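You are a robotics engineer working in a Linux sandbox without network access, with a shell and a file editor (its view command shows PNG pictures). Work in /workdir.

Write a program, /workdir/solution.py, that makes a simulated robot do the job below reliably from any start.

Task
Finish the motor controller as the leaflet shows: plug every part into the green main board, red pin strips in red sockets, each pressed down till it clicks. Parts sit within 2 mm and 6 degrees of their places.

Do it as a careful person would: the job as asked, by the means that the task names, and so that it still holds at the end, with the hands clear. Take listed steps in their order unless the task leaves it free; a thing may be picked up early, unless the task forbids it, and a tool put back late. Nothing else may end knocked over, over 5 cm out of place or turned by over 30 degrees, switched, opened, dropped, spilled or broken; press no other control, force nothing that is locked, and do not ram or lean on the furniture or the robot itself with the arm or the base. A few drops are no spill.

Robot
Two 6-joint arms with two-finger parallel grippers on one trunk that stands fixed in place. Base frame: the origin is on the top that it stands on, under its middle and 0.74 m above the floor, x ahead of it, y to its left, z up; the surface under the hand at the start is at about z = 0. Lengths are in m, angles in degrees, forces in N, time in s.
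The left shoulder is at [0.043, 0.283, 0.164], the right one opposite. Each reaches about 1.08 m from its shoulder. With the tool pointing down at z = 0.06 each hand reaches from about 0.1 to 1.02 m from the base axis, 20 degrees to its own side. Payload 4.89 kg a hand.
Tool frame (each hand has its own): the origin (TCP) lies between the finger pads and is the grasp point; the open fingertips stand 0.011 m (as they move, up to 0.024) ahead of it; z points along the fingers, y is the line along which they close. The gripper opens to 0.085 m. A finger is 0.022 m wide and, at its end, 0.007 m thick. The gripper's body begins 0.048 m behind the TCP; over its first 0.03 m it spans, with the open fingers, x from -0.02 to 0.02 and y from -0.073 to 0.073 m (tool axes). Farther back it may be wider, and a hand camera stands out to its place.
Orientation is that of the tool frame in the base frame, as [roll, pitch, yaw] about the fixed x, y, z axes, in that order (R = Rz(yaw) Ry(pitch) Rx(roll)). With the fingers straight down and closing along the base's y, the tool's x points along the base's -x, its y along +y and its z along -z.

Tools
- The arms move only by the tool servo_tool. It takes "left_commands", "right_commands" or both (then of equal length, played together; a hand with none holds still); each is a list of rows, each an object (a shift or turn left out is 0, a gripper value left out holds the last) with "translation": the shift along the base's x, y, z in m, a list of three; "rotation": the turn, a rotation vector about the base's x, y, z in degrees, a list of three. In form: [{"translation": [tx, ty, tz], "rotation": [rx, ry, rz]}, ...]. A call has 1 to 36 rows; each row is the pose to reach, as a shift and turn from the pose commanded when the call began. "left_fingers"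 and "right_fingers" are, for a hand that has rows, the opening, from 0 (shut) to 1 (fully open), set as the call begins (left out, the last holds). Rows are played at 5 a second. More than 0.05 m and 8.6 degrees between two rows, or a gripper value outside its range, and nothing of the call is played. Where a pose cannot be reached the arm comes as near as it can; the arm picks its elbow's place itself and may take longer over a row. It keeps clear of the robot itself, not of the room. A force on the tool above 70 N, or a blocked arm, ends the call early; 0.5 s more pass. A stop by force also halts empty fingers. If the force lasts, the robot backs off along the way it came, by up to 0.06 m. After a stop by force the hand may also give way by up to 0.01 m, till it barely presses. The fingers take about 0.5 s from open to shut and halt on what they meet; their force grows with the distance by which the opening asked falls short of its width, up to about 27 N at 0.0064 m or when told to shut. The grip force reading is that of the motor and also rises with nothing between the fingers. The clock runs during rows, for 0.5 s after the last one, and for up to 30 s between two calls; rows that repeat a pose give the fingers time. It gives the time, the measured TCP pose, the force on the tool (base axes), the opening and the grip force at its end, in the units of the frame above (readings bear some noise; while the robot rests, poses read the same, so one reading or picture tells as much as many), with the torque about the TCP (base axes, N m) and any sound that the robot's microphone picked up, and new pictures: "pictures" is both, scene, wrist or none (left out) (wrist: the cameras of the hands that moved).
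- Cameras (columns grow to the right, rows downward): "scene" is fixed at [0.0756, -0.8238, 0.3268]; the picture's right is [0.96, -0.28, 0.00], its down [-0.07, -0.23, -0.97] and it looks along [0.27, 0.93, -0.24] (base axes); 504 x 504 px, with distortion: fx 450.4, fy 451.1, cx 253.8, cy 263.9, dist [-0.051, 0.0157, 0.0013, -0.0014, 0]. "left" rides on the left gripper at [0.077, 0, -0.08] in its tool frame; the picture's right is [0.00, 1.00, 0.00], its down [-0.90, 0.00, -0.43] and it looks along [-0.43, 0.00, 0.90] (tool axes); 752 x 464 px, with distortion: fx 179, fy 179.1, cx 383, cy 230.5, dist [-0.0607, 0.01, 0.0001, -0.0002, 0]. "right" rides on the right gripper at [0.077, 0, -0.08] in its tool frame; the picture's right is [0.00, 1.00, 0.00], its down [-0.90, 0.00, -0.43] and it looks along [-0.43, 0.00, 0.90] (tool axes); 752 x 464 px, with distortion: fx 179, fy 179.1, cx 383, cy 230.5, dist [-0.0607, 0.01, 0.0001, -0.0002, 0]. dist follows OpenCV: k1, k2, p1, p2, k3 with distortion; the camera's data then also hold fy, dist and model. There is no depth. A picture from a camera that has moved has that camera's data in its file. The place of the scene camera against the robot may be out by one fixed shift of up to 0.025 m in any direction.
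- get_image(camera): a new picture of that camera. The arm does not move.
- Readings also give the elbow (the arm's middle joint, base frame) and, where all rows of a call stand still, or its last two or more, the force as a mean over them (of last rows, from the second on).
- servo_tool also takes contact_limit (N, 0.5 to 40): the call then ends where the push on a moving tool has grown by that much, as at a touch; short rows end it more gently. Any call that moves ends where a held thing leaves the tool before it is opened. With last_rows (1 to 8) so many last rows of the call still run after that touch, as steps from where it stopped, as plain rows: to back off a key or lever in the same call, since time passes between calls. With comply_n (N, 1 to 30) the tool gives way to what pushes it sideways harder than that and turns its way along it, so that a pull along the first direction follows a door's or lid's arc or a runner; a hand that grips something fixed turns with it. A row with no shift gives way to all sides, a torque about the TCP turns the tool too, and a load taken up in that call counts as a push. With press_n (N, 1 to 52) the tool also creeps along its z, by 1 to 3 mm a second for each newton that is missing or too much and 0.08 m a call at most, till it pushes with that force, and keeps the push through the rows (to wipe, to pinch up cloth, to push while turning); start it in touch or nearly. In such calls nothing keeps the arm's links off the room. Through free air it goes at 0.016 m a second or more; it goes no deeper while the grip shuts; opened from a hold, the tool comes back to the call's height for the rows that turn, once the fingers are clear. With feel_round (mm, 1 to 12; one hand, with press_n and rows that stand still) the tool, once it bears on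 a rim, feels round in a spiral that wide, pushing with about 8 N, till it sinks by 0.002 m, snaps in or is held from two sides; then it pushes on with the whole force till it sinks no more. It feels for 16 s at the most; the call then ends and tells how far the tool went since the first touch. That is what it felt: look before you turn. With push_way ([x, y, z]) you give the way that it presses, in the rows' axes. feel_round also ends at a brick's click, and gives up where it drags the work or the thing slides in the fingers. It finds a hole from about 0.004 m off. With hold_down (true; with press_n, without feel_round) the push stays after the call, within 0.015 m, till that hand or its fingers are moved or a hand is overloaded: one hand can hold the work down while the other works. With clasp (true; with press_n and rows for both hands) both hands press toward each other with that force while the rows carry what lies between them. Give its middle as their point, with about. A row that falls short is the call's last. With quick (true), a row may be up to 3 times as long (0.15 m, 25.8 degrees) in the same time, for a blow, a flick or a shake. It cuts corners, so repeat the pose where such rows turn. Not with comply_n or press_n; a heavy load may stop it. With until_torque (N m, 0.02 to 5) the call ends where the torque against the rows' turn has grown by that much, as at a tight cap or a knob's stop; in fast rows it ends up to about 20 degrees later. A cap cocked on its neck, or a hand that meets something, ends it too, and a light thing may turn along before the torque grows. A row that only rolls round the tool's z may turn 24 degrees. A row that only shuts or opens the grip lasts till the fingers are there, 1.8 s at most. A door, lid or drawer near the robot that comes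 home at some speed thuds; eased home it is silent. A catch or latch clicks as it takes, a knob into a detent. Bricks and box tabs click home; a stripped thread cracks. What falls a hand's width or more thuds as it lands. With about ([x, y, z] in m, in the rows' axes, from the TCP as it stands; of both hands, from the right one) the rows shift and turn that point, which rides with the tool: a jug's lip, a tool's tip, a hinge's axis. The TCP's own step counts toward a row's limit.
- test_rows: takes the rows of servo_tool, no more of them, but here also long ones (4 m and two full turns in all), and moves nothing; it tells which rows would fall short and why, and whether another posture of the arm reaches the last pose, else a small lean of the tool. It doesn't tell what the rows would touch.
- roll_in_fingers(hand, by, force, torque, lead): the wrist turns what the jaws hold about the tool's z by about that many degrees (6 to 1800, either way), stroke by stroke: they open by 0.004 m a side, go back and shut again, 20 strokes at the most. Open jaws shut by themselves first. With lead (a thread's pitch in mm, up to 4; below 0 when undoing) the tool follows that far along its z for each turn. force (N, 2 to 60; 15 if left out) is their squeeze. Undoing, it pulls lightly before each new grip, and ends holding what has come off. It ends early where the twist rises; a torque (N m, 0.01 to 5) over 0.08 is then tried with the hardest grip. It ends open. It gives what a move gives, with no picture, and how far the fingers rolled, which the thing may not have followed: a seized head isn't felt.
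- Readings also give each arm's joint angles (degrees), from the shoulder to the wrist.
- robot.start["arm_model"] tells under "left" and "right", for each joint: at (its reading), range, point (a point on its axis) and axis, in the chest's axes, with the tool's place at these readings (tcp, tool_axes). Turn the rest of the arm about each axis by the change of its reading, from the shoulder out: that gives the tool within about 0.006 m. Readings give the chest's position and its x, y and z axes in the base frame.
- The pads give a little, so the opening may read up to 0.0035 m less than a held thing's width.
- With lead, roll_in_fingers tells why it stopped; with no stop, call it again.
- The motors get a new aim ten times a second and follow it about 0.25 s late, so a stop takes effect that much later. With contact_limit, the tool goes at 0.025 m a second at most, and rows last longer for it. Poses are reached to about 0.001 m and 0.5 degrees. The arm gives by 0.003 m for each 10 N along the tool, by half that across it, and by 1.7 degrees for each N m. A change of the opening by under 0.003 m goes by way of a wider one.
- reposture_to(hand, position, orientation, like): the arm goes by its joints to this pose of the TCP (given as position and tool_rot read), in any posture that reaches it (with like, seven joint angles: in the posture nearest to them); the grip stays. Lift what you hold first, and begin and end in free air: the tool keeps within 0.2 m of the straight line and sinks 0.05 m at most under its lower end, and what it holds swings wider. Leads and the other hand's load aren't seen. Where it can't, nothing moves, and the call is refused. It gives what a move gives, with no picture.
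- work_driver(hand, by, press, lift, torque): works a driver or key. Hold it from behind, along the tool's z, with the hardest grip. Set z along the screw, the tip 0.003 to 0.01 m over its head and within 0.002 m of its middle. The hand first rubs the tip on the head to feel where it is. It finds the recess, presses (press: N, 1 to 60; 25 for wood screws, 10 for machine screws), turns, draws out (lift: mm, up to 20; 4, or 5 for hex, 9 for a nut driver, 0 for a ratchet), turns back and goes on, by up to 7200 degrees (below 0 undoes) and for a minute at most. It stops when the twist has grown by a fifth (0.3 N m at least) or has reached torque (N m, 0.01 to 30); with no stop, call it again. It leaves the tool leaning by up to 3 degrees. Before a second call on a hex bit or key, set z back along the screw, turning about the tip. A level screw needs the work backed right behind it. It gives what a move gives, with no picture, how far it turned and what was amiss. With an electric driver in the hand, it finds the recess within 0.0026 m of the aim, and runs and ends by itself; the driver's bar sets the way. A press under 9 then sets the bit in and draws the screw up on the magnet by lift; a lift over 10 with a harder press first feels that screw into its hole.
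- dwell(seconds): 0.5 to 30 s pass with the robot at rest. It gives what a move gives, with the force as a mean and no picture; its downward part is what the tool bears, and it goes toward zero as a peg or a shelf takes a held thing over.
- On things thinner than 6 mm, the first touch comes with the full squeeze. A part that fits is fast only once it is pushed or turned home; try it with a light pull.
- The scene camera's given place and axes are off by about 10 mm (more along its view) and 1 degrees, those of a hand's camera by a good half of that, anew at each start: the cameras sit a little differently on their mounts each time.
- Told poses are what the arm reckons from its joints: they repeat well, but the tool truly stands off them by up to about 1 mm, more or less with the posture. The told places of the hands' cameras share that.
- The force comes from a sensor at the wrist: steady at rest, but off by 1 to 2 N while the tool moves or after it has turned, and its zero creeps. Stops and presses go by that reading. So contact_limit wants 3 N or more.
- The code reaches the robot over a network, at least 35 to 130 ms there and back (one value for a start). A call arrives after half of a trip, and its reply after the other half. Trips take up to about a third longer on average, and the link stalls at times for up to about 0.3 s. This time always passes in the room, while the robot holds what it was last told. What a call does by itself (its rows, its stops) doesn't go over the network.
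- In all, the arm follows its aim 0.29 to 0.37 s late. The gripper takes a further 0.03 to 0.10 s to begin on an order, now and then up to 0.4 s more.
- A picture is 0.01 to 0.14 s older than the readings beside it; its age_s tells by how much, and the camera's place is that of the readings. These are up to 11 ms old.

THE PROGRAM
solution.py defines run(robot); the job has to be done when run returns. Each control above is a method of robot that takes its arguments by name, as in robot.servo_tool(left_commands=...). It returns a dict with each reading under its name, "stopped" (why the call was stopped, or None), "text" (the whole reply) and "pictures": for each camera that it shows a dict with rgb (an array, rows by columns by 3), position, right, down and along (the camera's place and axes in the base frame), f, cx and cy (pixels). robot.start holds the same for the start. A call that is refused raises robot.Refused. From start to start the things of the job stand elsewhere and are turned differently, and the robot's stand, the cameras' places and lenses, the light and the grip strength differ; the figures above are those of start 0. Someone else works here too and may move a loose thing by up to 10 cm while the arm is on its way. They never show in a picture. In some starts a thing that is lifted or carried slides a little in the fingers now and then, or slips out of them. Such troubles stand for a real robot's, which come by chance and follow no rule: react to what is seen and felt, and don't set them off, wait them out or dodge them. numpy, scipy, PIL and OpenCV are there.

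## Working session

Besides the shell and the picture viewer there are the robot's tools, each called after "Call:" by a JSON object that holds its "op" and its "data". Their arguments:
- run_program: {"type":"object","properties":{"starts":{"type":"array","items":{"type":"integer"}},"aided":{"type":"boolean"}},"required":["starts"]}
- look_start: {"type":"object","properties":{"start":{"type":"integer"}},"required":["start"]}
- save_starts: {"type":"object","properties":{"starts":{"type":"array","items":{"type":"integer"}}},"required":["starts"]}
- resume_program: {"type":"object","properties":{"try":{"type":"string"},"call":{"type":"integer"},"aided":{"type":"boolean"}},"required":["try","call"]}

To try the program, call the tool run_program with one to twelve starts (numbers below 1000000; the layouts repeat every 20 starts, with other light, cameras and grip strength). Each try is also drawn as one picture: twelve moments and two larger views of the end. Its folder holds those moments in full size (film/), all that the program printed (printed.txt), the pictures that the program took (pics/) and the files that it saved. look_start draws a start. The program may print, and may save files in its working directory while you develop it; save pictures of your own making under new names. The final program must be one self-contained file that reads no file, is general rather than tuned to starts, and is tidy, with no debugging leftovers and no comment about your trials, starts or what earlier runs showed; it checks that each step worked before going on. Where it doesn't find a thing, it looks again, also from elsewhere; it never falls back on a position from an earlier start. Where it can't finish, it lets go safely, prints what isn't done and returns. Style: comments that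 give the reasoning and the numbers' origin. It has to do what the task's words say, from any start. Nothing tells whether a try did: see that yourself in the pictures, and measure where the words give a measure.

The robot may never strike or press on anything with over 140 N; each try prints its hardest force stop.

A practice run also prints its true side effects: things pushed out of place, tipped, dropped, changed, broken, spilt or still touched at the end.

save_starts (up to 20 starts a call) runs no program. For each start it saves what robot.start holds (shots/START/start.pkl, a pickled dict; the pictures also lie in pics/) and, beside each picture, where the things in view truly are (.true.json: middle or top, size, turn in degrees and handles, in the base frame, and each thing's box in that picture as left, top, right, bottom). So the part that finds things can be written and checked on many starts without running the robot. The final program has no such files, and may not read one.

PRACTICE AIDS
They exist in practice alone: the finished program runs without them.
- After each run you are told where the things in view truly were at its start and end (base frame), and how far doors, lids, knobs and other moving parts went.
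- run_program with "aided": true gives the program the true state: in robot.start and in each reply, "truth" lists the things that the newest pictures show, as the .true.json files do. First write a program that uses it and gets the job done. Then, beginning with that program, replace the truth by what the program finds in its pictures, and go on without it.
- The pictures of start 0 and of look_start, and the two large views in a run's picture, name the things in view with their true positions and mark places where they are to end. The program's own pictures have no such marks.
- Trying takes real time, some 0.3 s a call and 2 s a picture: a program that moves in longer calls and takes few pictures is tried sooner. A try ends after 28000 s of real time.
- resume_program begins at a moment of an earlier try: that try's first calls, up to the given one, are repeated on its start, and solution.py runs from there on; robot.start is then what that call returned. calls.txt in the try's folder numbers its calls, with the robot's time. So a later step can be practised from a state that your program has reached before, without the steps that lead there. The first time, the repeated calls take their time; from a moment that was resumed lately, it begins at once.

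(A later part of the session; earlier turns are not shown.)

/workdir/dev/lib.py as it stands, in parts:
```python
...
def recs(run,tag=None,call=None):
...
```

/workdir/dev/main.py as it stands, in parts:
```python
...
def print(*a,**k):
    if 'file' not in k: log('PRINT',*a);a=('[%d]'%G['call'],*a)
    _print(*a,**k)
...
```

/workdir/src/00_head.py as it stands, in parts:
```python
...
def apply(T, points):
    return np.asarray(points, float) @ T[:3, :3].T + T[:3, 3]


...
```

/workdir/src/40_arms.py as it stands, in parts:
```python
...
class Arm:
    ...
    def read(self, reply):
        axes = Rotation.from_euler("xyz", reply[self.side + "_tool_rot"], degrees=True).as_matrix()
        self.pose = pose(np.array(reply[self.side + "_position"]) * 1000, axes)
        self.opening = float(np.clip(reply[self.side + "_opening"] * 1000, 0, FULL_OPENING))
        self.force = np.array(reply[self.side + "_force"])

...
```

```bash
cd /workdir && cat src/35_parts.py
```

```text
# ------------------------------------------------------------------ loose parts

GROUNDS = [3 * PAINT[name] + 2 for name in ("wood", "mat", "plate", "green")]     # faces that parts may lie on
PART_HEIGHT = 7          # of a loose part's middle above the ground, roughly
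ODD = 0.07               # colour difference from the ground beyond grain and soft shadows


class Sight:
    """A view beside what it would show without the loose parts: each pixel's nearest known colour."""

    def __init__(self, view, things):
        self.view, self.things = view, things
        face = Window(view, (0, 0), view.size, 1).draw(things)[1]
        rgb = blurred(view.rgb, 0.8).astype(np.float32)
        green = (face == 3 * PAINT["green"] + 2) & (view.free > 0)
        if green.any():      # The board is glossy; what is brighter than the rest of it and wider than a part is glare.
            board = cv2.morphologyEx(green.astype(np.uint8), cv2.MORPH_CLOSE, np.ones((31, 31)))[..., None]
            broad = cv2.morphologyEx(cv2.medianBlur(view.rgb, 9), cv2.MORPH_OPEN, np.ones((23, 23)))
            rgb = np.maximum(rgb - board * np.maximum(broad - np.percentile(rgb[green], 30, axis=0), 0), 0.3 * rgb)
        self.seen = seen = view.tints(rgb)
        self.bare = seen.copy()
        self.odd = np.where((face >= 0) & (view.free > 0), np.float32(9), np.float32(0))
        for number in np.unique(face[face >= 0]):
            region = (face == number).astype(np.uint8)
            near = np.nonzero(cv2.dilate(region, np.ones((5, 5))))
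            inner = cv2.erode(region, np.ones((5, 5)))[1::4, 1::4, None].astype(np.float32)
            if number in GROUNDS and inner.sum() > 30:
                tint, light, trust = self.ground(inner)[near], (0.85, 1.0), 1.0
            else:
                tint, light, trust = PAINT_TINTS[number // 3], (0.25, 1.5), 0.6
            gain = np.clip((seen[near] * tint).sum(-1) / (tint * tint).sum(-1), *light)
            gap = trust * (seen[near] - gain[:, None] * tint)
            size = np.linalg.norm(gap, axis=1)
            self.bare[near] = np.where((size < self.odd[near])[:, None], seen[near] - gap, self.bare[near])
            self.odd[near] = np.minimum(self.odd[near], size)

    def ground(self, region):
        """A broad face's own colour: its local mean, with less and less regard to what differs from it."""
        small = self.seen[1::4, 1::4]
        usual = ground = np.median(small[region[..., 0] > 0], axis=0)
        for width in (18, 10, 7):
            weight = region / (1 + ((small - ground) ** 2).sum(-1, keepdims=True) / 0.04 ** 2) ** 2
            ground = (blurred(weight * small, width) + 1e-4 * usual) / (blurred(weight, width) + 1e-4)
        return cv2.resize(ground, self.seen.shape[1::-1])

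    @cached_property
    def blobs(self):
        """Place and steepness of the ray for each odd area, or for each piece of one too big for a part."""
        mask = cv2.morphologyEx((self.odd > ODD).astype(np.uint8), cv2.MORPH_CLOSE, np.ones((3, 3)))
        labels = cv2.connectedComponents(cv2.morphologyEx(mask, cv2.MORPH_OPEN, np.ones((4, 4))))[1]
        blobs = []
        for v, u in ndimage.value_indices(labels, ignore_value=0).values():
            spots = np.c_[u, v]
            height = ground_height(self.things, self.view.on_level(spots.mean(0), SOCKET_TOP)) + PART_HEIGHT
            place, *sides = self.view.on_level(spots.mean(0) + [[0, 0], [1, 0], [0, 1]], height)
            ray = self.view.pose[:3, 3] - place
            steep = ray[2] / np.linalg.norm(ray)
            area = len(spots) * np.linalg.norm(np.cross(*(sides - place))) * steep
            # A fuse shows 45 square mm at the least, the processor board 800 at the most.
            if 45 < area < 4000 and steep > 0.6:
                blobs.append((place, steep))
                if area > 900:
                    along = spots @ np.linalg.eigh(np.cov(spots.T))[1][:, 1]
                    for piece in np.array_split(spots[np.argsort(along)], int(area / 450)):
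                        blobs.append((self.view.on_level(piece.mean(0), height), steep))
        return blobs

    def spot(self, place):
        """Where this view shows what another has at the place; they differ if it lies higher than supposed."""
        nearest = min((at for at, _ in self.blobs), key=lambda at: span(at, place), default=place)
        return nearest if span(nearest, place) < 20 else place


def ground_height(things, place):
    """The height of the highest broad face under a place."""
    heights = [0.0]
    for shape, T in things:
        at = apply(inv(T), place)[:2]
        under = (shape.low[:, :2] < at).all(1) & (at < shape.high[:, :2]).all(1) & np.isin(3 * shape.paint + 2, GROUNDS)
        heights += list(shape.high[under, 2] + T[2, 3])
    return max(heights)


def crossing(views, points):
    """The point nearest to the rays from each view through its point."""
    across, eyes = [], []
    for view, point in zip(views, points):
        ray = point - view.pose[:3, 3]
        across.append(np.eye(3) - np.outer(ray, ray) / (ray @ ray) * 0.999)
        eyes.append(across[-1] @ point)
    return np.linalg.solve(sum(across), sum(eyes))


@dataclass(eq=False)
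class Hint:
    """A place at which something seems to lie."""
    place: np.ndarray
    odds: np.ndarray         # how well each kind suits it

    def promise(self, kind):
        own = self.odds[KINDS.index(kind)]
        return own * (max(own, 0) / self.odds.max()) ** 8


@dataclass(eq=False)
class Lump:
    """A part that lies loose."""
    kind: Kind
    pose: np.ndarray
    likeness: float = 1.0

    @property
    def place(self):
        return apply(self.pose, self.kind.shape.middle)

    def enters(self, seat):
        """Whether its pins are in that socket already; if it has clicked in, a pull would lift the board."""
        T = inv(seat) @ self.pose
        return span(T[:3, 3], (0, 0)) < 2.2 and abs(T[2, 3]) < 4 and lean(T) < 15 and (
            abs(heading(T)) < 20 or PAINT["rose"] not in self.kind.shape.paint)


class Album:
    """Small pictures of every kind of part from all sides, to tell roughly what lies somewhere and how."""
    CELL, SIDE, COUNT = 2.0, 26, 200     # mm a cell; cells that span the longest part; sides about 14 degrees apart

    def __init__(self):
        i = np.arange(self.COUNT)
        self.turns = [turn(x=x) @ turn(z=z) for x, z in zip(np.degrees(np.arccos(1 - (2 * i + 1) / self.COUNT)), 137.508 * i)]
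        middle, far = (self.SIDE - 1) / 2, 170
        blank = dict(rgb=np.zeros((self.SIDE, self.SIDE, 3)), position=(0, 0, -far / 1000), right=(1, 0, 0),
                     down=(0, 1, 0), along=(0, 0, 1), f=far / self.CELL, cx=middle, cy=middle)
        window = Window(View(blank, Camera(), ()), (0, 0), (self.SIDE, self.SIDE), RAYS)
        pictures, covers = [], []
        for kind in KINDS:
            for R in self.turns:
                faces, shares = window.shares(window.draw([(kind.shape, R @ shift(*-kind.shape.middle))])[1], 0.7)
                lit = np.where(faces % 3 == np.abs(R[2, :3]).argmax(), np.float32(1), np.float32(SIDE_LIGHT))
                pictures.append((shares * lit @ PAINT_TINTS[faces // 3]).ravel())
                covers.append(shares.sum(-1).ravel())
        self.covers, self.pictures = np.array(covers), np.array(pictures)
        self.covered = self.pictures * self.covers.repeat(3, 1)
        self.power = (self.pictures ** 2).sum(1, keepdims=True)

    def match(self, sight, place, play):
        """Tries all pictures in all turns within so many cells of a place.

        Returns by how much each (kind, try) lessens the squared colour error, and what gives a try's pose.
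        """
        facing = shift(*place) @ turn(*swing(UP, place - sight.view.pose[:3, 3]))
        planes = [facing @ turn(z=z) for z in range(0, 360, 15)]
        cells = row(self.SIDE + 2 * play, self.CELL)
        flat = np.stack(np.meshgrid(cells, cells, 0), -1)[:, :, 0]
        spots = sight.view.pixels(np.vstack([apply(plane, flat) for plane in planes])).astype(np.float32)
        seen, bare = (blurred(cv2.remap(image, spots, None, cv2.INTER_LINEAR, borderMode=cv2.BORDER_REPLICATE), 0.5)
                      for image in (sight.seen, sight.bare))
        # Most of what is merely darker than the ground is taken for shadow.
        bare *= 0.35 + 0.65 * np.clip((seen * bare).sum(-1) / ((bare * bare).sum(-1) + 1e-6), 0.5, 1)[..., None]
        tries = list(itertools.product(range(len(planes)), range(2 * play + 1), range(2 * play + 1)))

        def crops(image):
            return np.array([image[k * len(cells) + v:][:self.SIDE, u:u + self.SIDE].ravel() for k, v, u in tries]).T

        # With a part the place shows light * picture + (1 - cover) * bare; the light is solved for.
        common = self.pictures @ crops(seen - bare) + self.covered @ crops(bare)
        light = np.clip(common / self.power, 0.65, 1.4)
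        gains = (light * (2 * common - light * self.power) - 2 * self.covers @ crops(((seen - bare) * bare).sum(-1))
                 - self.covers ** 2 @ crops((bare ** 2).sum(-1)))

        def pose_of(kind, number):
            k, v, u = tries[number % len(tries)]
            return (planes[k] @ shift((u - play) * self.CELL, (v - play) * self.CELL)
                    @ self.turns[number // len(tries)] @ shift(*-kind.shape.middle))

        return gains.reshape(len(KINDS), -1), pose_of

    def hints(self, sights, wanted):
        """What seems to lie at wanted places, each thing as the clearest look shows it; the clearest first."""
        found = [(Hint(place, self.match(sight, place, 1)[0].max(1)), steep)
                 for sight in sights for place, steep in sight.blobs if wanted(place)]
        hints = []
        for hint, steep in sorted(found, key=lambda pair: -pair[0].odds.max() * pair[1] ** 2):
            if hint.odds.max() > 0.03 and all(span(hint.place, other.place) > 12 for other in hints):
                hints.append(hint)
        return hints

    def guesses(self, sights, place, things, wanted):
        """The likeliest kinds and poses of what lies near a place, the wanted kind among them."""
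        matches = [(sight.view, *self.match(sight, sight.spot(place), 3)) for sight in sights]
        odds = np.array([gains.max(1) / max(gains.max(), 0.03) for _, gains, _ in matches])
        out = []
        for k in {*np.argsort(-odds.sum(0))[:2], *odds.argmax(1), KINDS.index(wanted)}:
            kind, middle = KINDS[k], KINDS[k].shape.middle
            pair = [matches[i] for i in np.argsort(-odds[:, k])[:2]]
            centre = crossing([view for view, _, _ in pair],
                              [apply(pose_of(kind, gains[k].argmax()), middle) for _, gains, pose_of in pair])
            poses = []
            for view, gains, pose_of in pair:
                enough = len(poses) + 5 + 2 * (kind is wanted)
                best = np.argpartition(-gains[k], 300)[:300]
                for number in best[np.argsort(-gains[k, best])]:
                    T = pose_of(kind, number)
                    if len(poses) < enough and all(np.trace(T[:3, :3].T @ other[:3, :3]) < 2.6 for other in poses):
                        poses.append(T)
                        # Along its ray, a guess lies where the views agree or where it rests on the ground.
                        at = apply(T, middle)
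                        ray = (at - view.pose[:3, 3]) / (at[2] - view.pose[2, 3])
                        rises = [ground_height(things, at) - kind.shape.foot(T), centre[2] - at[2]]
                        out += [(kind, shift(*ray * rise) @ T) for rise in rises[:1 + (3 < rises[1] - rises[0] < 40)]]
        return out

    def identify(self, sights, place, things, wanted):
        """What lies near a place and exactly how, from close views."""
        guesses = self.guesses(sights, place, things, wanted)
        for soften, fine, rounds, keep in ((1.2, 1, 3, 8), (0.7, 2, 5, 2), (0.3, RAYS, 5, 1)):
            # All guesses are judged on the same pixels.
            frame = Shape([(0, corner, corner, False) for kind, T in guesses for corner in apply(T, kind.shape.hull)])
            patches = [Patch(sight.view, frame, pose(), things, 3, fine) for sight in sights]
            fits = []
            for kind, T in guesses:
                for patch in patches:
                    patch.shape = kind.shape
                fits.append((kind, refine(patches, T, (6, 6, 6, 30, 30, 30), soften=soften, firm=0.3, rounds=rounds)))
            fits.sort(key=lambda fit: fit[1].misfit)
            guesses = [(kind, fit.pose) for kind, fit in fits[:keep]]
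            if keep > 1:
                guesses += [(kind, flat) for kind, T in guesses[:keep // 2]
                            for flat in itertools.islice(resting(kind, T, things, 35), 1)]
            if keep == 2:
                guesses += [(guesses[0][0], twin) for twin in twins(*guesses[0])]
        kind, T = guesses[0]
        likeness = np.median([Patch(sight.view, kind.shape, T, things).likeness(T) for sight in sights])
        return Lump(kind, settled(kind, T, things), likeness)


def resting(kind, T, things, within):
    """The poses, within an angle of T, in which the part lies flat on the ground; the steadiest first."""
    middle = apply(T, kind.shape.middle)
    for side in kind.shape.sides @ T[:3, :3].T:
        if -side[2] > np.cos(np.radians(within)):
            flat = shift(*middle) @ turn(*swing(side, -UP)) @ shift(*-middle) @ T
            yield shift(z=ground_height(things, middle) - kind.shape.foot(flat)) @ flat


def settled(kind, T, things):
    """A pose that nearly has the part lie flat on the ground, made exact."""
    return next((flat for flat in resting(kind, T, things, 8) if abs(apply(flat - T, kind.shape.middle)[2]) < 2), T)


def locate(view, kind, guess, things, frame, spread, light=LIGHT):
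    """A part's pose near a guess, from one view, and its likeness there."""
    T = guess
    for soften, margin, fine in ((1.5, 10, 1), (0.3, 5, RAYS)):
        patch = Patch(view, kind.shape, T, things, margin, fine, light)
        T = refine([patch], T, spread, guess, soften, 0.03 + soften / 5, frame=frame).pose
    return T, patch.likeness(T)


def drift(view, kind, guess, seen, steady):
    """How far a part's middle is from the guess. One view hardly tells distance, so it's taken to be none along steady."""
    was, now = (apply(T, kind.shape.middle) for T in (guess, seen))
    ray = now - view.pose[:3, 3]
    return now - was - ray * ((now - was) @ steady) / (ray @ steady)


def colours_at(view, points):
    spots = view.pixels(points).astype(np.float32)
    return view.tints(cv2.remap(view.rgb, spots, None, cv2.INTER_LINEAR))


def pin_yaw(shows):
    """How far the buzzer's two pins are turned from its x, from side views (view, its pose).

    The pins are two thin streaks below the body; their spacing in each view depends on the yaw.
    """
    yaws, across = np.arange(-90, 90), row(201, 0.1)
    scores = np.zeros(len(yaws))
    for view, T in shows:
        x, y, _ = apply(inv(T), view.pose[:3, 3])
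        facing = np.degrees(np.arctan2(y, x))
        strip = np.stack(np.meshgrid(0, across, np.linspace(-4.3, -2.3, 9)), -1)[:, 0]
        profile = colours_at(view, apply(T @ turn(z=facing), strip))
        streaks = np.linalg.norm(np.median(profile - ndimage.median_filter(profile, (35, 1, 1)), axis=1), axis=1)
        angles = np.radians(yaws - facing)[:, None]
        pins = np.max([np.exp(-(across - r * np.sin(angles) / (1 - r * np.cos(angles) / np.hypot(x, y))) ** 2 / 0.3)
                       for r in row(2, 7.6)], axis=0)
        pins /= np.linalg.norm(pins, axis=1, keepdims=True)
        slid = np.array([np.roll(streaks, step) for step in range(-25, 26)])     # the grip is known to 2.5 mm
        scores += (pins @ slid.T).max(1) / (np.linalg.norm(streaks) + 1e-9)
    return yaws[scores.argmax()]


def hole_yaw(shows):
    """0 or 180, by whether the terminal block's grey wire holes show on the side that faces the camera."""
    view, T = shows[len(shows) // 2]
    side = np.sign(apply(inv(T), view.pose[:3, 3])[1])
    face = np.stack(np.meshgrid(row(40, 0.3), 6.5 * side, np.linspace(6.5, 13, 20)), -1)[0]
    orange = np.linalg.norm(colours_at(view, apply(T, face))[..., 1:], axis=-1)
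    holes = (orange < 0.5 * np.percentile(orange, 80)).mean() > 0.12     # they make up a third of that band
    return 0 if holes == (side < 0) else 180


def twins(kind, T):
    """The poses, half a turn away, in which the part fills the same room."""
    return [T @ shift(*kind.shape.middle) @ turn(*axis) @ shift(*-kind.shape.middle) for axis in 180 * np.eye(3)]
```

```bash
cd /workdir && cat src/40_arms.py src/45_grasps.py src/55_planner.py
```

```text
# ------------------------------------------------------------------ arms

ROW_SHIFT, ROW_TURN, ROW_COUNT = 48, 7.8, 36     # just within servo_tool's limits
FULL_OPENING = 85
WRIST = 242              # from the TCP back to the last two joints
CARRY = 68               # a seated relay, the tallest thing on the mat, ends 10 mm lower
CAMERA = (77, 0, -80)    # in the tool frame
TOUCH = 4                # N, safely above the force sensor's drift in motion
GIVE = 0.36              # mm that the arm yields to each newton


class Trouble(Exception):
    """A step didn't work out; whoever catches this looks again and starts anew."""


@dataclass
class Load:
    """A part in a hand."""
    kind: Kind
    pose: np.ndarray         # in the tool frame
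    width: float             # the opening with which it was gripped
    inspected: bool = False


class Arm:
    def __init__(self, side, start):
        self.side, self.sign = side, 1 if side == "left" else -1
        self.shoulder = np.add(start["chest position"], start["arm_model"][side]["point"][0]) * 1000
        self.rest = tool_down(480, 380 * self.sign, 440)     # high above all that the other arm does
        self.camera, self.load = Camera(), None
        self.read(start)
        self.aim = self.pose     # the commanded pose, to which rows refer

    def read(self, reply):
        axes = Rotation.from_euler("xyz", reply[self.side + "_tool_rot"], degrees=True).as_matrix()
        self.pose = pose(np.array(reply[self.side + "_position"]) * 1000, axes)
        self.opening = float(np.clip(reply[self.side + "_opening"] * 1000, 0, FULL_OPENING))
        self.force = np.array(reply[self.side + "_force"])

    def bearing(self, T):
        """Which way the arm points; its wrist lies 127 mm beside its plane."""
        x, y, _ = T[:3, 3] - WRIST * T[:3, 2] - self.shoulder
        return np.degrees(np.arctan2(y, x) + self.sign * np.arcsin(min(1, 127 / np.hypot(x, y))))

    def reaches(self, T, spare):
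        """Whether the arm can take this pose in its usual posture, clear of itself and the table, with so many mm to spare."""
        sideways = turn(z=self.bearing(T))[:3, 1]
        link = np.cross(T[:3, 2], sideways)      # along the 100 mm between the first two wrist joints
        if np.linalg.norm(link) < 0.5:           # near the pose in which two wrist axes line up
            return False
        link /= np.linalg.norm(link)
        wrist = T[:3, 3] - WRIST * T[:3, 2]
        joint = wrist - 100 * link
        stretch = np.linalg.norm(np.cross(joint - self.shoulder, sideways))
        return (160 + spare < stretch < 795 - spare and span(wrist, self.shoulder) > 232 + spare and joint[2] > 105 + spare
                and T[:3, 0] @ link < np.cos(np.radians(7 + spare / 2)))     # the last joint lacks 10 degrees of a full turn

    def coordinates(self, T):
        """Place, tilt and yaw, the yaw within the half turn to either side that the last joint allows."""
        tilted = turn(*swing(-UP, T[:3, 2]))
        x, y, _ = np.cross(T[:3, 2], turn(z=self.bearing(T))[:3, 1]) @ tilted[:3, :3]
        middle = np.degrees(np.arctan2(y, x))
        return np.r_[T[:3, 3], swing(-UP, T[:3, 2])[:2], middle + wrap(heading(inv(tilted) @ T @ DOWN) - middle)]

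    def raised(self, T):
        """The pose, lifted till hand and load pass over everything on the mat."""
        foot = min(hand_shape(30).foot(T), self.load.kind.shape.foot(T @ self.load.pose) if self.load else np.inf)
        return shift(z=max(0, CARRY - foot)) @ T

    def path(self, way):
        """One pose for each row on the way from the first of these poses through the others."""
        marks = [self.coordinates(T) for T in way]
        out = []
        for a, b in zip(marks, marks[1:]):
            def between(share):
                q = a + share * (b - a)
                return shift(*q[:3]) @ turn(*q[3:5]) @ turn(z=q[5]) @ DOWN

            eighths = [between(share) for share in np.linspace(0, 1, 9)]
            rows = 8 * np.max([np.divide(apart(A, B), (ROW_SHIFT, ROW_TURN)) for A, B in zip(eighths, eighths[1:])])
            out += map(between, np.linspace(0, 1, int(rows) + 2)[1:])
        return out

    def rows(self, poses):
        return {self.side + "_commands": [
            dict(translation=((T - self.aim)[:3, 3] / 1000).tolist(), rotation=turn_between(self.aim, T).tolist())
            for T in poses]}


class Rig:
    """Both arms, and the calls that move them."""

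    def __init__(self, robot):
        self.robot = robot
        self.arms = [Arm(side, robot.start) for side in ("left", "right")]
        self.clicks = 0
        self.last_held = None    # where a hand last had a part

    def other(self, arm):
        return self.arms[arm is self.arms[0]]

    def play(self, pieces, opening, options):
        """One call. Returns whether it ended early; raises Trouble unless that was asked for or is harmless."""
        call = dict(options)
        for arm, poses in pieces.items():
            call.update(arm.rows(poses))
            if opening is not None:
                call[arm.side + "_fingers"] = float(np.clip(opening / FULL_OPENING, 0, 1))
        try:
            reply = self.robot.servo_tool(**call)
        except self.robot.Refused as refusal:
            raise Trouble(f"a move was refused: {refusal}") from refusal
        text, stopped = reply["text"], bool(reply["stopped"])
        self.clicks += any(line.startswith("heard") and ("snap" in line or "click" in line) for line in text.splitlines())
        for arm in self.arms:
            arm.read(reply)
        for arm, poses in pieces.items():
            # A pose is reached with some scatter, so the reading only trims the commanded pose unless it is far off.
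            astray = stopped or np.max(np.divide(apart(poses[-1], arm.pose), (1.2, 0.9))) > 1
            arm.aim = arm.pose if astray else nudged(poses[-1], 0.25 * step_between(poses[-1], arm.pose))
        for arm in filter(lambda arm: arm.load, self.arms):
            self.last_held = arm.pose[:3, 3]
            if arm.opening < 1.5:
                name, arm.load = arm.load.kind.name, None
                raise Trouble(f"the {name} slipped out of the fingers")
        if "out of reach" in text:
            raise Trouble("a pose was out of reach")
        if stopped and not options and "left the tool" not in text:
            raise Trouble(f"the arm was stopped: {reply['stopped']}")
        return stopped

    def move(self, ways, opening=None, **options):
        """Moves each arm through its poses; returns whether one of the options ended the move early."""
        paths = {arm: arm.path([arm.aim, *way]) for arm, way in ways.items()}
        count = max(map(len, paths.values())) + 1        # the last pose twice, as the arm follows late
        for first in range(0, count, ROW_COUNT):
            pieces = {arm: (path + path[-1:] * count)[first:min(count, first + ROW_COUNT)] for arm, path in paths.items()}
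            if self.play(pieces, opening, options):
                # A plain move goes on from where it was interrupted.
                return bool(options) or self.move(
                    {arm: path[np.argmin([sum(apart(T, arm.aim)) for T in path]):] for arm, path in paths.items()}, opening)
        return False

    def go(self, arm, *way, **how):
        return self.move({arm: way}, **how)

    def grip(self, arm, opening):
        self.go(arm, arm.aim, opening=opening)

    def creep(self, arm, goal):
        """Goes straight on till it touches; a stop takes 0.3 s, so rows of 0.8 mm keep the push within some 8 N."""
        steps = np.linspace(arm.aim[:3, 3], goal[:3, 3], min(int(apart(arm.aim, goal)[0] / 0.8) + 2, ROW_COUNT))
        self.play({arm: [placed(goal, place) for place in (*steps[1:], steps[-1])]}, None, dict(contact_limit=TOUCH))

    def press(self, arm, force, **feel):
        """Pushes straight down, and takes the push off again so that the hand won't lunge when it lets go."""
        before = arm.force[2]
        stopped = self.play({arm: [arm.aim] * 5}, None, dict(press_n=force, push_way=[0, 0, -1], **feel))
        if not stopped:
            arm.aim = shift(z=-GIVE * max(0, arm.force[2] - before)) @ arm.pose
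            self.go(arm, arm.pose)

    def look(self, arm):
        picture = self.robot.get_image(camera=arm.side)["pictures"][arm.side]
        return View(picture, arm.camera, [(hand_shape(a.opening), a.pose) for a in self.arms])


# ------------------------------------------------------------------ grasps

ROOMY = 8.0              # mm; more clearance than this is worth no more
HANDOVER = 0.8           # what a change of hands takes off a plan's score
PAD_HALF = 11            # half a finger's width
PLAY = 4.0               # mm between each open finger and a part that is to be taken
LET_GO = 2.0             # the same for a part that has been put down


class Boxes:
    """The solids of some things as turned boxes, without pins and prints."""

    def __init__(self, things):
        rows = [(apply(T, (low + high) / 2), T[:3, :3].T, (high - low) / 2)
                for shape, T in things for _, low, high, _ in shape.solids if (high - low).min() > 1]
        self.centres, self.axes, self.halves = map(np.array, zip(*rows)) if rows else [np.zeros((0, 3))] * 3

    def clearance(self, shape, T, offsets=np.zeros((1, 3))):
        """The gap (by separating axes) between these boxes and the shape at T, for each offset in T's axes."""
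        centres, halves = apply(T, (shape.low + shape.high) / 2), (shape.high - shape.low) / 2
        slack = np.linalg.norm(offsets, axis=1).max() + ROOMY
        i, j = np.nonzero(np.linalg.norm(centres[:, None] - self.centres, axis=-1) - slack
                          < np.add.outer(np.linalg.norm(halves, axis=1), np.linalg.norm(self.halves, axis=1)))
        if not len(i):
            return np.full(len(offsets), ROOMY)
        theirs = self.axes[j] @ T[:3, :3]
        own = np.broadcast_to(np.eye(3), theirs.shape)
        axes = np.hstack([own, theirs, np.cross(own[:, :, None], theirs[:, None]).reshape(-1, 9, 3) + 1e-9])
        axes /= np.linalg.norm(axes, axis=-1, keepdims=True)
        extent = np.abs(axes) @ halves[i, :, None] + np.abs(axes @ theirs.transpose(0, 2, 1)) @ self.halves[j, :, None]
        between = axes @ ((centres[i] - self.centres[j]) @ T[:3, :3])[..., None]
        near = (np.abs(between) - extent).max((1, 2)) < slack
        return (np.abs(between[near] + axes[near] @ offsets.T) - extent[near]).max(1).min(0, initial=ROOMY)


def room_score(gap):
    """Scores add up like logarithms of chances. Hands are placed to about a mm, so gaps count from there."""
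    return np.where(gap > 0.3, -1.5 * np.exp(-np.abs(gap) / 0.8) + 0.03 * (gap - ROOMY), -np.inf)


@dataclass(eq=False)
class Grasp:
    """All grips on one handle with one attitude of the hand, which differ by an offset in the tool's axes."""
    frame: np.ndarray        # the tool in the part's frame
    width: float
    offsets: np.ndarray
    scores: np.ndarray

    def gaps(self, boxes, part, play):
        """The room that the boxes leave to each grip on the part at that pose."""
        return boxes.clearance(hand_shape(self.width, play), part @ self.frame, self.offsets)


def grasp_on(kind, number, yaw, pitch):
    _, low, high, is_round = kind.handles[number]
    axis = 1 if is_round else 1 - yaw // 90 % 2
    size = high - low
    frame = shift(*(low + high) / 2) @ turn(z=yaw) @ turn(y=pitch) @ DOWN @ shift(z=-tip_depth(size[axis]))

    # A grip is the better the more of the handle's face the pads cover, less their last 2.5 mm, which ride over an edge.
    face = np.array([4 if is_round else size[1 - axis], 0, size[2]])
    points = apply(inv(turn(y=pitch) @ DOWN), np.insert(grid(row(12, 1), row(12, 1)), 1, 0, axis=1) * face / 12)
    depth = points[:, 2].max()
    offsets = np.insert(grid(row(25, 1.5), np.arange(3 - depth, depth + 4, 0.5)), 1, 0, axis=1)
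    side, tip = PAD_HALF - np.abs(points[:, 0] - offsets[:, :1]), offsets[:, 2:] - points[:, 2]
    covered = np.clip(np.minimum(side, tip - 2), 0, 1).mean(1)
    share = covered * max(1, face[0] * face[2] / 110)
    offsets, share = offsets[share > 0.06], share[share > 0.06]
    scores = np.log(np.minimum(share, 1)) - 0.3 * (offsets[:, 0] / PAD_HALF) ** 2 - 0.01 * offsets[:, 2]
    scores += 0.3 * np.minimum(apply(frame, offsets + (0, 0, tip_depth(size[axis])))[:, 2] + 1, 0) * (abs(pitch) < 50)
    grasp = Grasp(frame, size[axis], offsets, scores - kind.unease[axis])
    if number:               # the fingers have to stay clear of the wider handles
        grasp.scores += room_score(grasp.gaps(Boxes([(Shape(kind.handles[:number]), pose())]), pose(), PLAY) - 1.5)
    elif len(kind.handles) > 1:      # by the narrower one it is pushed home without the fingers meeting the socket
        grasp.scores -= 0.9
    return grasp


@cache
def grasps_of(kind):
    return [grasp_on(kind, number, yaw, pitch) for number, handle in enumerate(kind.handles)
            for yaw in range(0, 360, 30 if handle[3] else 90) for pitch in range(-180, 180, 15)]


@dataclass
class Choice:
    """A grasp for one arm with a score for each of its offsets."""
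    arm: Arm
    grasp: Grasp
    scores: np.ndarray
    taker: object = None     # the choice to which the part is then handed

    @property
    def score(self):
        return self.scores.max()

    @property
    def tool(self):
        """The best grip's tool pose in the part's frame."""
        return self.grasp.frame @ shift(*self.grasp.offsets[self.scores.argmax()])


def best(choices):
    return max((choice for choice in choices if np.isfinite(choice.score)), key=lambda choice: choice.score, default=None)


def tilt(T):
    """The tool's angle from straight down."""
    return 180 - lean(T)


def spread_score(giver, taker):
    """Hands meet best at right angles: closer, the wrists are in each other's way; wider, they near the table."""
    angle = lean(inv(giver) @ taker)
    return -((angle - 90) / 40) ** 2 if 70 < angle < 112 else -np.inf


def with_taker(give, take):
    """The giver's choice, scored with the best grip that each of its offsets leaves to the taker."""
    a, b = (np.flatnonzero(choice.scores > choice.score - 1.6) for choice in (give, take))
    a, b = a[::len(a) // 90 + 1], b[::len(b) // 90 + 1]
    taker = Boxes([(hand_shape(take.grasp.width, PLAY), pose())])
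    relative = inv(take.grasp.frame) @ give.grasp.frame
    offsets = give.grasp.offsets[a, None] - take.grasp.offsets[b] @ relative[:3, :3]
    gaps = taker.clearance(hand_shape(give.grasp.width, LET_GO), relative, offsets.reshape(-1, 3))
    pairs = np.full((len(give.scores), len(take.scores)), -np.inf)
    pairs[np.ix_(a, b)] = room_score(gaps.reshape(len(a), -1) - 0.5)
    pairs += give.scores[:, None] + take.scores + spread_score(give.grasp.frame, take.grasp.frame) - HANDOVER
    return Choice(give.arm, give.grasp, pairs.max(1), Choice(take.arm, take.grasp, pairs.max(0), take.taker))


# ------------------------------------------------------------------ planning

HOVER = 30               # how far before a grip the hand takes its last look
MAX_TILT = 52            # beyond this the forearm nears the table


class Planner:
    """Chooses the grips, with a change of hands or two if need be, that bring a part to one socket."""

    def __init__(self, bench, site):
        self.bench, self.site = bench, site
        self.tried = Counter()

    def all_choices(self):
        return [Choice(arm, grasp, grasp.scores - 0.4 * self.tried[arm, grasp])
                for arm in self.bench.rig.arms for grasp in grasps_of(self.site.kind)]

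    def judged(self, choices, part, things, play, care):
        """The choices that suit the part at this pose, rescored; care is how much an upright hand matters."""
        (table, mat), (mat_shape, _), *others = things
        ground = Boxes([(Shape(table.solids, mat_shape.solids[:1]), mat)])
        around = Boxes([(Shape(mat_shape.solids[1:]), mat), *others])
        for choice in choices:
            arm, grasp = choice.arm, choice.grasp
            if tilt(part @ grasp.frame) > MAX_TILT:
                continue
            # The fingertips may touch the ground; a flat fuse is caught in no other way.
            room = room_score(grasp.gaps(around, part, play)) + np.where(grasp.gaps(ground, part, play) > -1, 0, -np.inf)
            choice = Choice(arm, grasp, choice.scores + room)
            T = part @ choice.tool
            if np.isfinite(choice.score) and self.bench.allows(arm, T) and self.bench.allows(arm, T @ shift(z=-HOVER)):
                grazing = max(0, tilt(T @ turn(y=-36)) - 45)       # the camera sees the fingertips 36 degrees off the tool's z
                abroad = max(0, -arm.sign * T[1, 3] - 50)
                choice.scores -= care * ((tilt(T) / 45) ** 2 + (grazing / 25) ** 2) + (abroad / 250) ** 2
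                yield choice

    def at_socket(self, choices, short=3):
        """The choices with which the part goes into its socket but for so many mm, which a push can make up."""
        kind, board = self.site.kind, self.bench.board
        if kind.hides_yaw and not kind.reversible:       # the pads mustn't cover the side that tells its yaw
            choices = [choice for choice in choices if abs(choice.grasp.frame[0, 1]) > 0.9]
        seat = board.seat(self.site) @ shift(z=short)
        choices = list(self.judged(choices, seat, self.bench.things(self.lump), LET_GO, 0.9))
        for choice in choices:                           # from over its middle the camera sees most of the board
            choice.scores -= span(apply(seat @ choice.tool, CAMERA), board.pose[:3, 3]) / 400
        return choices

    @staticmethod
    def handed(givers, takers):
        """Each giver with the best of the few most promising takers that it can meet."""
        takers = sorted(takers, key=lambda choice: -choice.score)
        for give in givers:
            fitting = (take for take in takers
                       if take.arm is not give.arm and spread_score(give.grasp.frame, take.grasp.frame) > -1)
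            if choice := best(with_taker(give, take) for take in itertools.islice(fitting, 6)):
                yield choice

    def plan(self, choices):
        """The best of these ways to hold the part, with the changes of hands that follow it."""
        plans = self.at_socket(choices, 3 if self.lump else 4.5)
        choices = sorted(choices, key=lambda choice: -choice.score)[:14]
        takers = None
        for enough in (1.3, 5):      # one more change of hands is weighed only if the plans so far lose more than this
            if not choices or plans and best(plans).score > choices[0].score - enough:
                break
            takers = self.at_socket(self.all_choices()) if takers is None else list(self.handed(self.all_choices(), takers))
            plans += self.handed(choices, takers)
        return best(plans)

    def for_lump(self, lump):
        self.lump = lump
        picks = list(self.judged(self.all_choices(), lump.pose, self.bench.things(lump), PLAY, 0.5))
        return self.plan(picks) or best(picks)       # at worst it is only carried to where there is more room

    def for_load(self, arm):
        """What to do with the part in this hand; a reversible one is reckoned the way round that suits best."""
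        load, self.lump = arm.load, None
        poses = [load.pose, load.pose @ turn(z=180)][:1 + load.kind.reversible]
        choice = self.plan([Choice(arm, Grasp(inv(T), load.width, np.zeros((1, 3)), np.zeros(1)), np.zeros(1)) for T in poses])
        if not choice:
            raise Trouble("it can't be brought to its socket as it is held")
        load.pose = inv(choice.tool)
        return choice

    def shove(self, lump):
        """For a part that can't be gripped: arm, start and end of a push with shut fingers toward more room."""
        bench, shape, hand = self.bench, lump.kind.shape, hand_shape(0)
        around, part = Boxes(bench.things(lump)[1:]), Boxes([(shape, lump.pose)])
        foot = np.r_[lump.place[:2], shape.foot(lump.pose)]
        stands = np.array(list(itertools.product(range(-42, -8, 3), row(9, 3), (1, 3.5, 6, 9.5))))      # behind, aside, up
        options = []
        for number in range(24):
            frame = shift(*foot) @ turn(z=heading(bench.board.pose if foot[2] > 12 else bench.mat) + 15 * number)
            slides = np.outer(np.arange(0, 42, 3), frame[:3, 0])
            gaps = around.clearance(shape, shift(z=2) @ lump.pose, slides @ lump.pose[:3, :3])
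            slides = slides[:max(2, np.cumprod(gaps > min(gaps[0], 0) - 1).sum())]
            gains = np.minimum(bench.room_at(foot + slides, lump), 30) - np.linalg.norm(foot + slides - HANDY, axis=1) / 4
            slide = slides[1 + gains[1:].argmax()]
            for arm, yaw in itertools.product(bench.rig.arms, range(0, 360, 90)):
                tool = frame @ tool_down(0, 0, tip_depth(0), yaw)
                if not bench.allows(arm, tool):
                    continue
                ahead = frame[:3, 0] @ tool[:3, :3]
                offsets = stands @ (inv(tool) @ frame)[:3, :3].T
                before = part.clearance(hand, tool, offsets)
                meets = part.clearance(hand, tool, offsets + 7 * ahead) < -1.5
                room = np.min([around.clearance(hand, tool, offsets + step * ahead)
                               for step in np.linspace(0, np.linalg.norm(slide) + 3, 4)] + [before - 1], axis=0)
                scores = np.where(meets, room_score(room), -np.inf) - np.abs(stands[:, 1:]).sum(1) / 10
                start = tool @ shift(*offsets[scores.argmax()])
                if np.isfinite(scores.max()) and bench.allows(arm, start):
                    score = scores.max() + gains[1:].max() / 8 - self.tried[number] - apart(tool, DOWN)[1] / 500
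                    options.append((score, number, arm, start, shift(*slide + 3 * frame[:3, 0]) @ start))
        if not options:
            raise Trouble("there is no room to grip it or to push it free")
        _, number, *push = max(options, key=lambda option: option[0])
        self.tried[number] += 1
        return push

    def meeting(self, tools):
        """A pose of the part in which the two hands stand in a V, low over a clear place of the mat."""
        left, right = (tools[arm][:3, 2] for arm in self.bench.rig.arms)
        y, z = (v / np.linalg.norm(v) for v in (right - left, -right - left))
        upright = pose(axes=[np.cross(y, z), y, z]) @ shift(*-self.site.kind.shape.middle)
        for place, yaw in itertools.product(self.bench.clear_places()[:60], (0, 20, -20)):
            part = shift(*place) @ turn(z=yaw) @ upright
            part = shift(z=max((arm.raised(part @ tool) - part @ tool)[2, 3] for arm, tool in tools.items())) @ part
            if all(self.bench.allows(arm, part @ tool @ shift(z=-back)) for arm, tool in tools.items() for back in (0, 100)):
                return part
        raise Trouble("there is no place for the hands to meet")
```

```bash
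cd /workdir && cat dev/ed.py && cat dev/lib.py | head -60 && cat dev/sum.sh dev/lg.sh; ls dev; grep -n -B14 -A6 "can't be brought" runs/018_start10/log.txt | cut -c1-220
```

```text
def edit(p,*pairs):
    import glob
    p=glob.glob('/workdir/src/%s*'%p)[0] if p[0].isdigit() else p
    s=open(p).read()
    for a,b in pairs:
        if isinstance(a,tuple):
            i=s.index(a[0]);j=s.index(a[1],i+1) if a[1] else len(s);s=s[:i]+b+s[j:]
        else:
            assert s.count(a)==1,(p,a,s.count(a));s=s.replace(a,b)
    open(p,'w').write(s)
import os;os.environ['OPENBLAS_NUM_THREADS']='1'
import glob,pickle,time,sys
for _f in sorted(glob.glob('/workdir/src/*.py')): exec(compile(open(_f).read(),_f,'exec'))
np.set_printoptions(precision=2,suppress=True,linewidth=170)
def save(n,im): cv2.imwrite(n,np.ascontiguousarray(np.clip(im,0,255).astype(np.uint8)[...,::-1]))
def untint(t): return t@np.linalg.inv(TINT).T
def tile(ims,n,s=150):
    ims=[cv2.resize(np.clip(i,0,255).astype(np.uint8),None,fx=s/max(i.shape[:2]),fy=s/max(i.shape[:2]),interpolation=cv2.INTER_CUBIC) for i in ims]
    out=np.zeros((s*((len(ims)+n-1)//n),s*n,3),np.uint8)
    for k,i in enumerate(ims): out[k//n*s:k//n*s+i.shape[0],k%n*s:k%n*s+i.shape[1]]=i
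    return out
def tcp(o,h): return pose(np.array(o[h+'_position'])*1e3,Rotation.from_euler('xyz',o[h+'_tool_rot'],degrees=True).as_matrix())
def moved(s,x,y,z=0): return Shape([(p,l+[x,y,z],h+[x,y,z],r) for p,l,h,r in s.solids])
def tune(make,x,groups,its=3,d=.25,spread=(2,2,2,3,3,3),sig=1.):
    """groups: list of [patches,pose]; joint GN over shape numbers and poses by finite differences"""
    names=list(x);v=np.array([x[k] for k in names],float);v0=v.copy()
    def sh(v): return make(**dict(zip(names,v)))
    def res(P,s,T):
        r=[]
        for p in P: p.shape=s;p.compare(T,0,.02);r.append(((p.seen-p.model)*p.usable[...,None]).reshape(-1,3))
        return np.vstack(r)
    for it in range(its):
        H=np.eye(len(v))*(NOISE/sig)**2;g=H@(v0-v);s0=sh(v);S=[(sh(v+e*d),sh(v-e*d)) for e in np.eye(len(v))]
        for G in groups:
            P=G[0]
            for p in P:p.shape=s0
            G[1]=T=refine(P,G[1],spread,firm=.02).pose;r=res(P,s0,T);w=np.repeat((1+(r*r).sum(1)/OUTLIER**2)**-.5,3)
            J=np.array([(res(P,b,T)-res(P,a,T)).ravel()/2/d for a,b in S]+[(res(P,s0,nudged(T,-e))-res(P,s0,nudged(T,e))).ravel()/2/e.max() for e in np.diag([.25]*3+[1]*3)])
            A=(J*w)@J.T;b=(J*w)@r.ravel();n=len(v);A[n:,n:]+=np.diag(NOISE**2/np.square(spread));K=A[:n,n:]@np.linalg.inv(A[n:,n:])
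            H+=A[:n,:n]-K@A[n:,:n];g+=b[:n]-K@b[n:]
        v=v+np.clip(np.linalg.solve(H,g),-1,1)
    for G in groups: res(G[0],sh(v),G[1])
    return {k:round(float(a),2) for k,a in zip(names,v)}
def mkview(o,h,cam): return View(o['pictures'][h],cam,[(hand_shape(o[k+'_opening']*1e3),tcp(o,k)) for k in ('left','right')])
def load7(s):
    o=pickle.load(open(f'/workdir/runs/007_start{s}/out.pkl','rb'));c=pickle.load(open(f'/workdir/dev/cal_007_start{s}.pkl','rb'))
    cams={h:Camera(c[h][0]) for h in c};o['cams']=cams;o['board']=c['left'][1]
    o['S']=[mkview(r,h,cams[h]) for r in o['survey'] for h in cams]
    o['things']=list({(t['name'],tuple(t['centre'])):t for r in o['survey'] for t in r['truth']}.values())
    return o
def recs(run,tag=None,call=None):
    f=open(f'/workdir/runs/{run}/rec.pkl','rb')
    calls=[l for l in open(f'/workdir/runs/{run}/calls.txt') if 'servo_tool' in l or 'get_image' in l]
    pics=dict(zip([i+1 for i,l in enumerate(calls) if 'get_image' in l],sorted(glob.glob(f'/workdir/runs/{run}/pics/*.png'),key=lambda p:int(p.split('/')[-1].split('_')[0]))[3:]))
    def fat(x):
        if isinstance(x,tuple) and x and isinstance(x[0],str):
            if x[0]=='view':
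                v=View.__new__(View);v.__dict__.update(x[2]);v.camera=Camera(x[3],x[4]);v.hands=[tuple(h) for h in fat(x[5])];v.number=x[1]
                v.rgb=cv2.imread(pics[x[1]])[...,::-1].copy();return v
            if x[0]=='shape': return Shape(list(zip(*x[1:])))
            return [k for k in KINDS if k.name==x[1]][0]
        return [fat(y) for y in x] if isinstance(x,list) else x
    while True:
        try: t,c,a,truth=pickle.load(f)
        except (EOFError,pickle.UnpicklingError): return
        if tag in (None,t) and (call is None or c in np.atleast_1d(call)): yield c,fat(a),truth
def crop(v,p,r=40):
    u,w=v.pixels(np.array(p,float)).astype(int);return v.rgb[max(0,w-r):w+r,max(0,u-r):u+r]
def pair(p,T,soften=0): p.compare(T,soften,.3);return [untint(p.seen),untint(p.model)*(.6+.4*p.usable[...,None])]
def pic(run,call):
#!/bin/bash
for r in /workdir/runs/$1*; do echo "$(basename $r): $(grep -h 'VERDICT\|END cpu\|Error' $r/log.txt | tr '\n' ' ' | sed 's/  */ /g')"; done
#!/bin/bash
# lg.sh run from-pattern count
awk -v p="$2" -v m="$3" '$0~p{f=1} f{print; if(++n>=m)exit}' /workdir/runs/$1/log.txt | sed "s/{'contact_limit': /{cl/; s/'press_n': /pn/; s/'feel_round': /fr/; s/  */ /g; s/\[ /[/g; s/ \]/]/g; s/locate //; s/shown/sh/; s/stopped in row . ([a-z]* hand): //" | cut -c1-${4:-150}
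__pycache__
arm.py
ba.py
board0.pkl
cal_007_start1.pkl
cal_007_start18.pkl
cal_007_start5.pkl
cal_007_start6.pkl
cal_007_start8.pkl
cal_007_start9.pkl
close.pkl
collect.py
ed.py
exp.py
geo.py
lg.sh
lib.py
main.py
mat1.pkl
mat18.pkl
mat5.pkl
mat6.pkl
mat8.pkl
mat9.pkl
sum.sh
t1.py
t10.py
t11.py
t12.py
t13.py
t14.py
t15.py
t16.py
t2.py
t3.py
t4.py
t5.py
t6.py
t7.py
t8.py
t9.py
t_cal.py
x.py
513-[506 855]    l {'contact_limit': 4} [281.8 102.5  69.3] F [0.2, 0.3, 0.7] op 0.0 ['head pan, tilt: [15.1, 66.7]', 'stopped in row 12 (left hand): TOUCH']
514-[507 857]    l {'press_n': 30} [282.2 101.8  68.5] F [-6.3, 2.4, 31.0] op 0.0 ['head pan, tilt: [15.1, 66.7]']
515-[508 858]    l  [281.9 102.5  69.1] F [0.2, 0.2, 1.2] op 0.0 ['head pan, tilt: [15.1, 66.7]']
516-[509 859]    l  [281.6 102.5  98.7] F [0.2, 0.2, -0.5] op 0.0 ['head pan, tilt: [15.1, 66.7]']
517-[509 859]   home 68.9
518-[509 859] FILL yellow blade fuse (-16, -42)
519-[509 859]   for_lump Rx19/90[ 0.   2.5 10.8] (-1.5)
520-[510 870]    l  [479.7 380.  439.7] F [1.5, -0.1, -2.2] op 0.0 ['head pan, tilt: [15.1, 66.7]']
521-[511 875]    r  [ 343.1 -166.    62.5] F [1.9, 3.9, -1.8] op 27.0 ['head pan, tilt: [15.1, 66.7]']
522-[512 875]    pick like 0.62 [-0.  -0.2  0. ] [0.1 0.  0.3] TRUE d[-0.2 -0.2 -0.1] y-16 t86 h164 l87
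523-[513 877]    r {'contact_limit': 5} [ 342.5 -168.1   32.9] F [0.1, -0.2, 0.1] op 27.0 ['head pan, tilt: [15.1, 66.7]']
524-[514 878]    r  [ 342.7 -168.2   33.8] F [0.6, 0.0, 2.1] op 19.4 ['head pan, tilt: [15.1, 66.7]']
525-[515 880]    r  [ 342.6 -168.4   92.4] F [0.1, -0.5, 0.0] op 19.4 ['head pan, tilt: [15.1, 66.7]']
526-[516 880]    check_load like 0.56 [-0.   0.6  2.4] [-0.2 10.9 -0.1] TRUE d[ 0.4  0.6 -0.4] y-16 t87 h164 l87
527:[516 880] PRINT yellow blade fuse: it can't be brought to its socket as it is held
528-[517 888]    r  [386.    0.7  49.8] F [-0.2, 0.0, 0.2] op 19.4 ['head pan, tilt: [15.1, 66.7]']
529-[518 890]    r {'contact_limit': 4} [386.4   0.3  34.8] F [0.5, -0.1, 0.5] op 19.4 ['head pan, tilt: [15.1, 66.7]']
530-[519 891]    r  [386.4   0.3  34.8] F [-0.1, 0.0, 0.0] op 23.2 ['head pan, tilt: [15.1, 66.7]']
531-[520 893]    r  [386.5   1.7  64.4] F [-0.4, 0.1, 0.1] op 23.2 ['head pan, tilt: [15.1, 66.7]']
532-[521 897]    r  [ 479.9 -379.4  439.6] F [-1.4, -4.6, 2.3] op 23.2 ['head pan, tilt: [15.1, 66.7]']
533-[522 900]    l  [405.5 420.7 160.5] F [1.5, 0.4, -1.8] op 24.7 ['head pan, tilt: [15.1, 66.7]']
```

```bash
cd /workdir && sed -n 60,80p dev/lib.py && cat > dev/t15.py <<'E'
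exec(open('/workdir/dev/lib.py').read())
for c,a,tr in recs('018_start10','locate',512):
    things=a[3];B=things[4][1]
    for s,T in things[5:]: print(s.size,apply(inv(B)@T,s.middle))
E
python3 dev/t15.py; grep -n "FILL\|PRINT\|identify" runs/018_start10/log.txt | cut -c1-150 | sed -n 1,70p
```

```text
def pic(run,call):
    calls=[l for l in open(f'/workdir/runs/{run}/calls.txt') if 'servo_tool' in l or 'get_image' in l]
    pics=dict(zip([i+1 for i,l in enumerate(calls) if 'get_image' in l],sorted(glob.glob(f'/workdir/runs/{run}/pics/*.png'),key=lambda p:int(p.split('/')[-1].split('_')[0]))[3:]))
    return cv2.imread(pics[call])[...,::-1]
def fileview(f,cam=None,opening=25):
    import json
    d=json.load(open(f[:-3]+'json'));d['rgb']=cv2.imread(f)[...,::-1].copy();v=View(d,cam or Camera(),[])
    v.hands=[(hand_shape(opening),v.told@inv(pose(CAMERA,np.array([[0,1,0],[-.9026,0,-.4305],[-.4305,0,.9026]]).T)))];return v
[45.2  17.94 13.9 ] [-48.91  -5.41   2.3 ]
26:[36 63] FILL stepper driver (np.float64(-60.0), np.int64(33))
31:[43 78]   identify [370.  425.7   7. ] proces like 0.50 [366.3 412.7   7. ] h-103.8 l20.2 TRUE d[ 1.2 -0.8 -0.6] y-101 t0
35:[49 88]   identify [309.  243.8  15. ] steppe like 0.66 [308.6 242.6  14. ] h110.7 l0.0 TRUE d[ 0.4 -0.6  0.5] y111 t0
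62:[70 127] FILL stepper driver (np.float64(-20.0), np.int64(33))
66:[76 134]   identify [411.9 206.4  15. ] steppe like 0.66 [410.7 204.7  14. ] h-87.7 l0.0 TRUE d[ 0.3 -0.7  0.5] y-87 t0
92:[96 169] FILL stepper driver (np.float64(20.0), np.int64(33))
96:[102 177]   identify [237.  213.2  15. ] steppe like 0.60 [236.7 212.6  14. ] h137.7 l0.0 TRUE d[ 0.3 -0.6  0.5] y138 t0
121:[121 212] FILL stepper driver (np.float64(60.0), np.int64(33))
125:[127 220]   identify [296.6 354.8  15. ] steppe like 0.55 [295.5 353.1  14. ] h-82.5 l0.0 TRUE d[ 0.5 -0.1  0.5] y-82 t0
150:[146 254] FILL processor board (-48, -5)
175:[165 287] PRINT processor board: it doesn't stand in its socket
193:[187 315]   identify [273.8  59.2  31.2] proces like 0.51 [273.1  62.2  30.2] h178.0 l0.0 TRUE d[-0.  -1.2  0.8] y178 t0
216:[205 348] PRINT processor board: it doesn't go down into its socket
235:[228 381]   identify [270.   63.7  32.3] proces like 0.48 [270.4  66.3  33.4] h177.5 l0.5 TRUE d[-0.3 -1.3 -0.4] y178 t0
239:[230 391] PRINT processor board: it doesn't stand in its socket
257:[252 418]   identify [271.4  62.5  31.4] proces like 0.58 [270.2  66.2  33.4] h177.3 l0.6 TRUE d[-0.2 -1.2 -0.4] y178 t0
265:[258 436] PRINT processor board: it doesn't go down into its socket
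284:[281 464]   identify [269.6  63.5  32.4] proces like 0.51 [270.5  66.1  31.4] h177.5 l0.0 TRUE d[-0.4 -1.   1.7] y178 t0
292:[287 481] PRINT processor board: it doesn't go down into its socket
311:[310 514]   identify [270.8  62.7  32.6] proces like 0.57 [270.4  66.1  31.6] h177.4 l0.0 TRUE d[-0.3 -1.1  1.5] y178 t0
315:[312 522] PRINT processor board: it doesn't stand in its socket
333:[334 549]   identify [270.3  63.4  31.6] proces like 0.52 [270.4  66.2  33.5] h177.5 l0.4 TRUE d[-0.4 -1.1 -0.5] y178 t0
337:[336 558] PRINT processor board: it doesn't stand in its socket
355:[358 586]   identify [269.6  62.3  32.9] proces like 0.51 [270.4  66.1  31.9] h177.4 l0.0 TRUE d[-0.4 -1.1  1.2] y178 t0
363:[364 601] PRINT processor board: it doesn't go down into its socket
364:[364 601] FILL radio module (14, -5)
383:[387 630]   identify [384.3 108.2  15. ] radio  like 0.63 [386.2 104.8  14. ] h-15.4 l0.0 TRUE d[-0.2 -0.8  0.5] y-16 t0
393:[394 650] PRINT radio module: the radio module slipped out of the fingers
411:[416 677]   identify [218.7  73.8  31.7] radio  like 0.59 [217.9  72.8  30.7] h170.6 l0.0 TRUE d[ 0.1 -0.8 -0.3] y170 t0
412:[416 677]   identify [270.   60.6  31.7] proces like 0.58 [270.4  66.1  33.7] h177.7 l0.6 TRUE d[-0.4 -1.  -0.6] y178 t0
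439:[437 725] FILL relay (60, -5)
448:[451 750]   identify [ 394.5 -174.3   15. ] relay like 0.76 [ 391.6 -178.4   14. ] h100.0 l0.0 TRUE d[-0.6  0.4  0.5] y100 t0
449:[451 750]   identify [ 343.7 -164.3   15. ] yellow like 0.66 [ 345.1 -158.7    9.9] h163.5 l86.6 TRUE d[-0.2 -0.2 -0.1] y-16 t86
477:[473 794] FILL red blade fuse (-58, -42)
481:[479 802]   identify [ 164.4 -209.9   15. ] red bl like 0.83 [ 169.5 -214.2    9.9] h53.3 l86.6 TRUE d[ 0.1  0.2 -0.1] y-127 t86
518:[509 859] FILL yellow blade fuse (-16, -42)
527:[516 880] PRINT yellow blade fuse: it can't be brought to its socket as it is held
547:[540 918]   identify [387.5   6.2  15. ] yellow like 0.80 [389.5  10.9   9.9] h-16.0 l86.6 TRUE d[-0.6 -0.7 -0.1] y-16 t86
585:[571 990] FILL buzzer (17, -42)
590:[578 1000]   identify [ 218.4 -141.5   15. ] buzzer like 0.84 [ 214.8 -142.3   14. ] h132.2 l0.0 TRUE d[-0.8  0.3  0.5] y-109 t0
626:[609 1060] FILL terminal block (50, -42)
630:[615 1070]   identify [294.4 -83.9  15. ] termin like 0.81 [290.8 -84.5  14. ] h139.3 l0.0 TRUE d[-0.8  0.4  0.2] y140 t0
```

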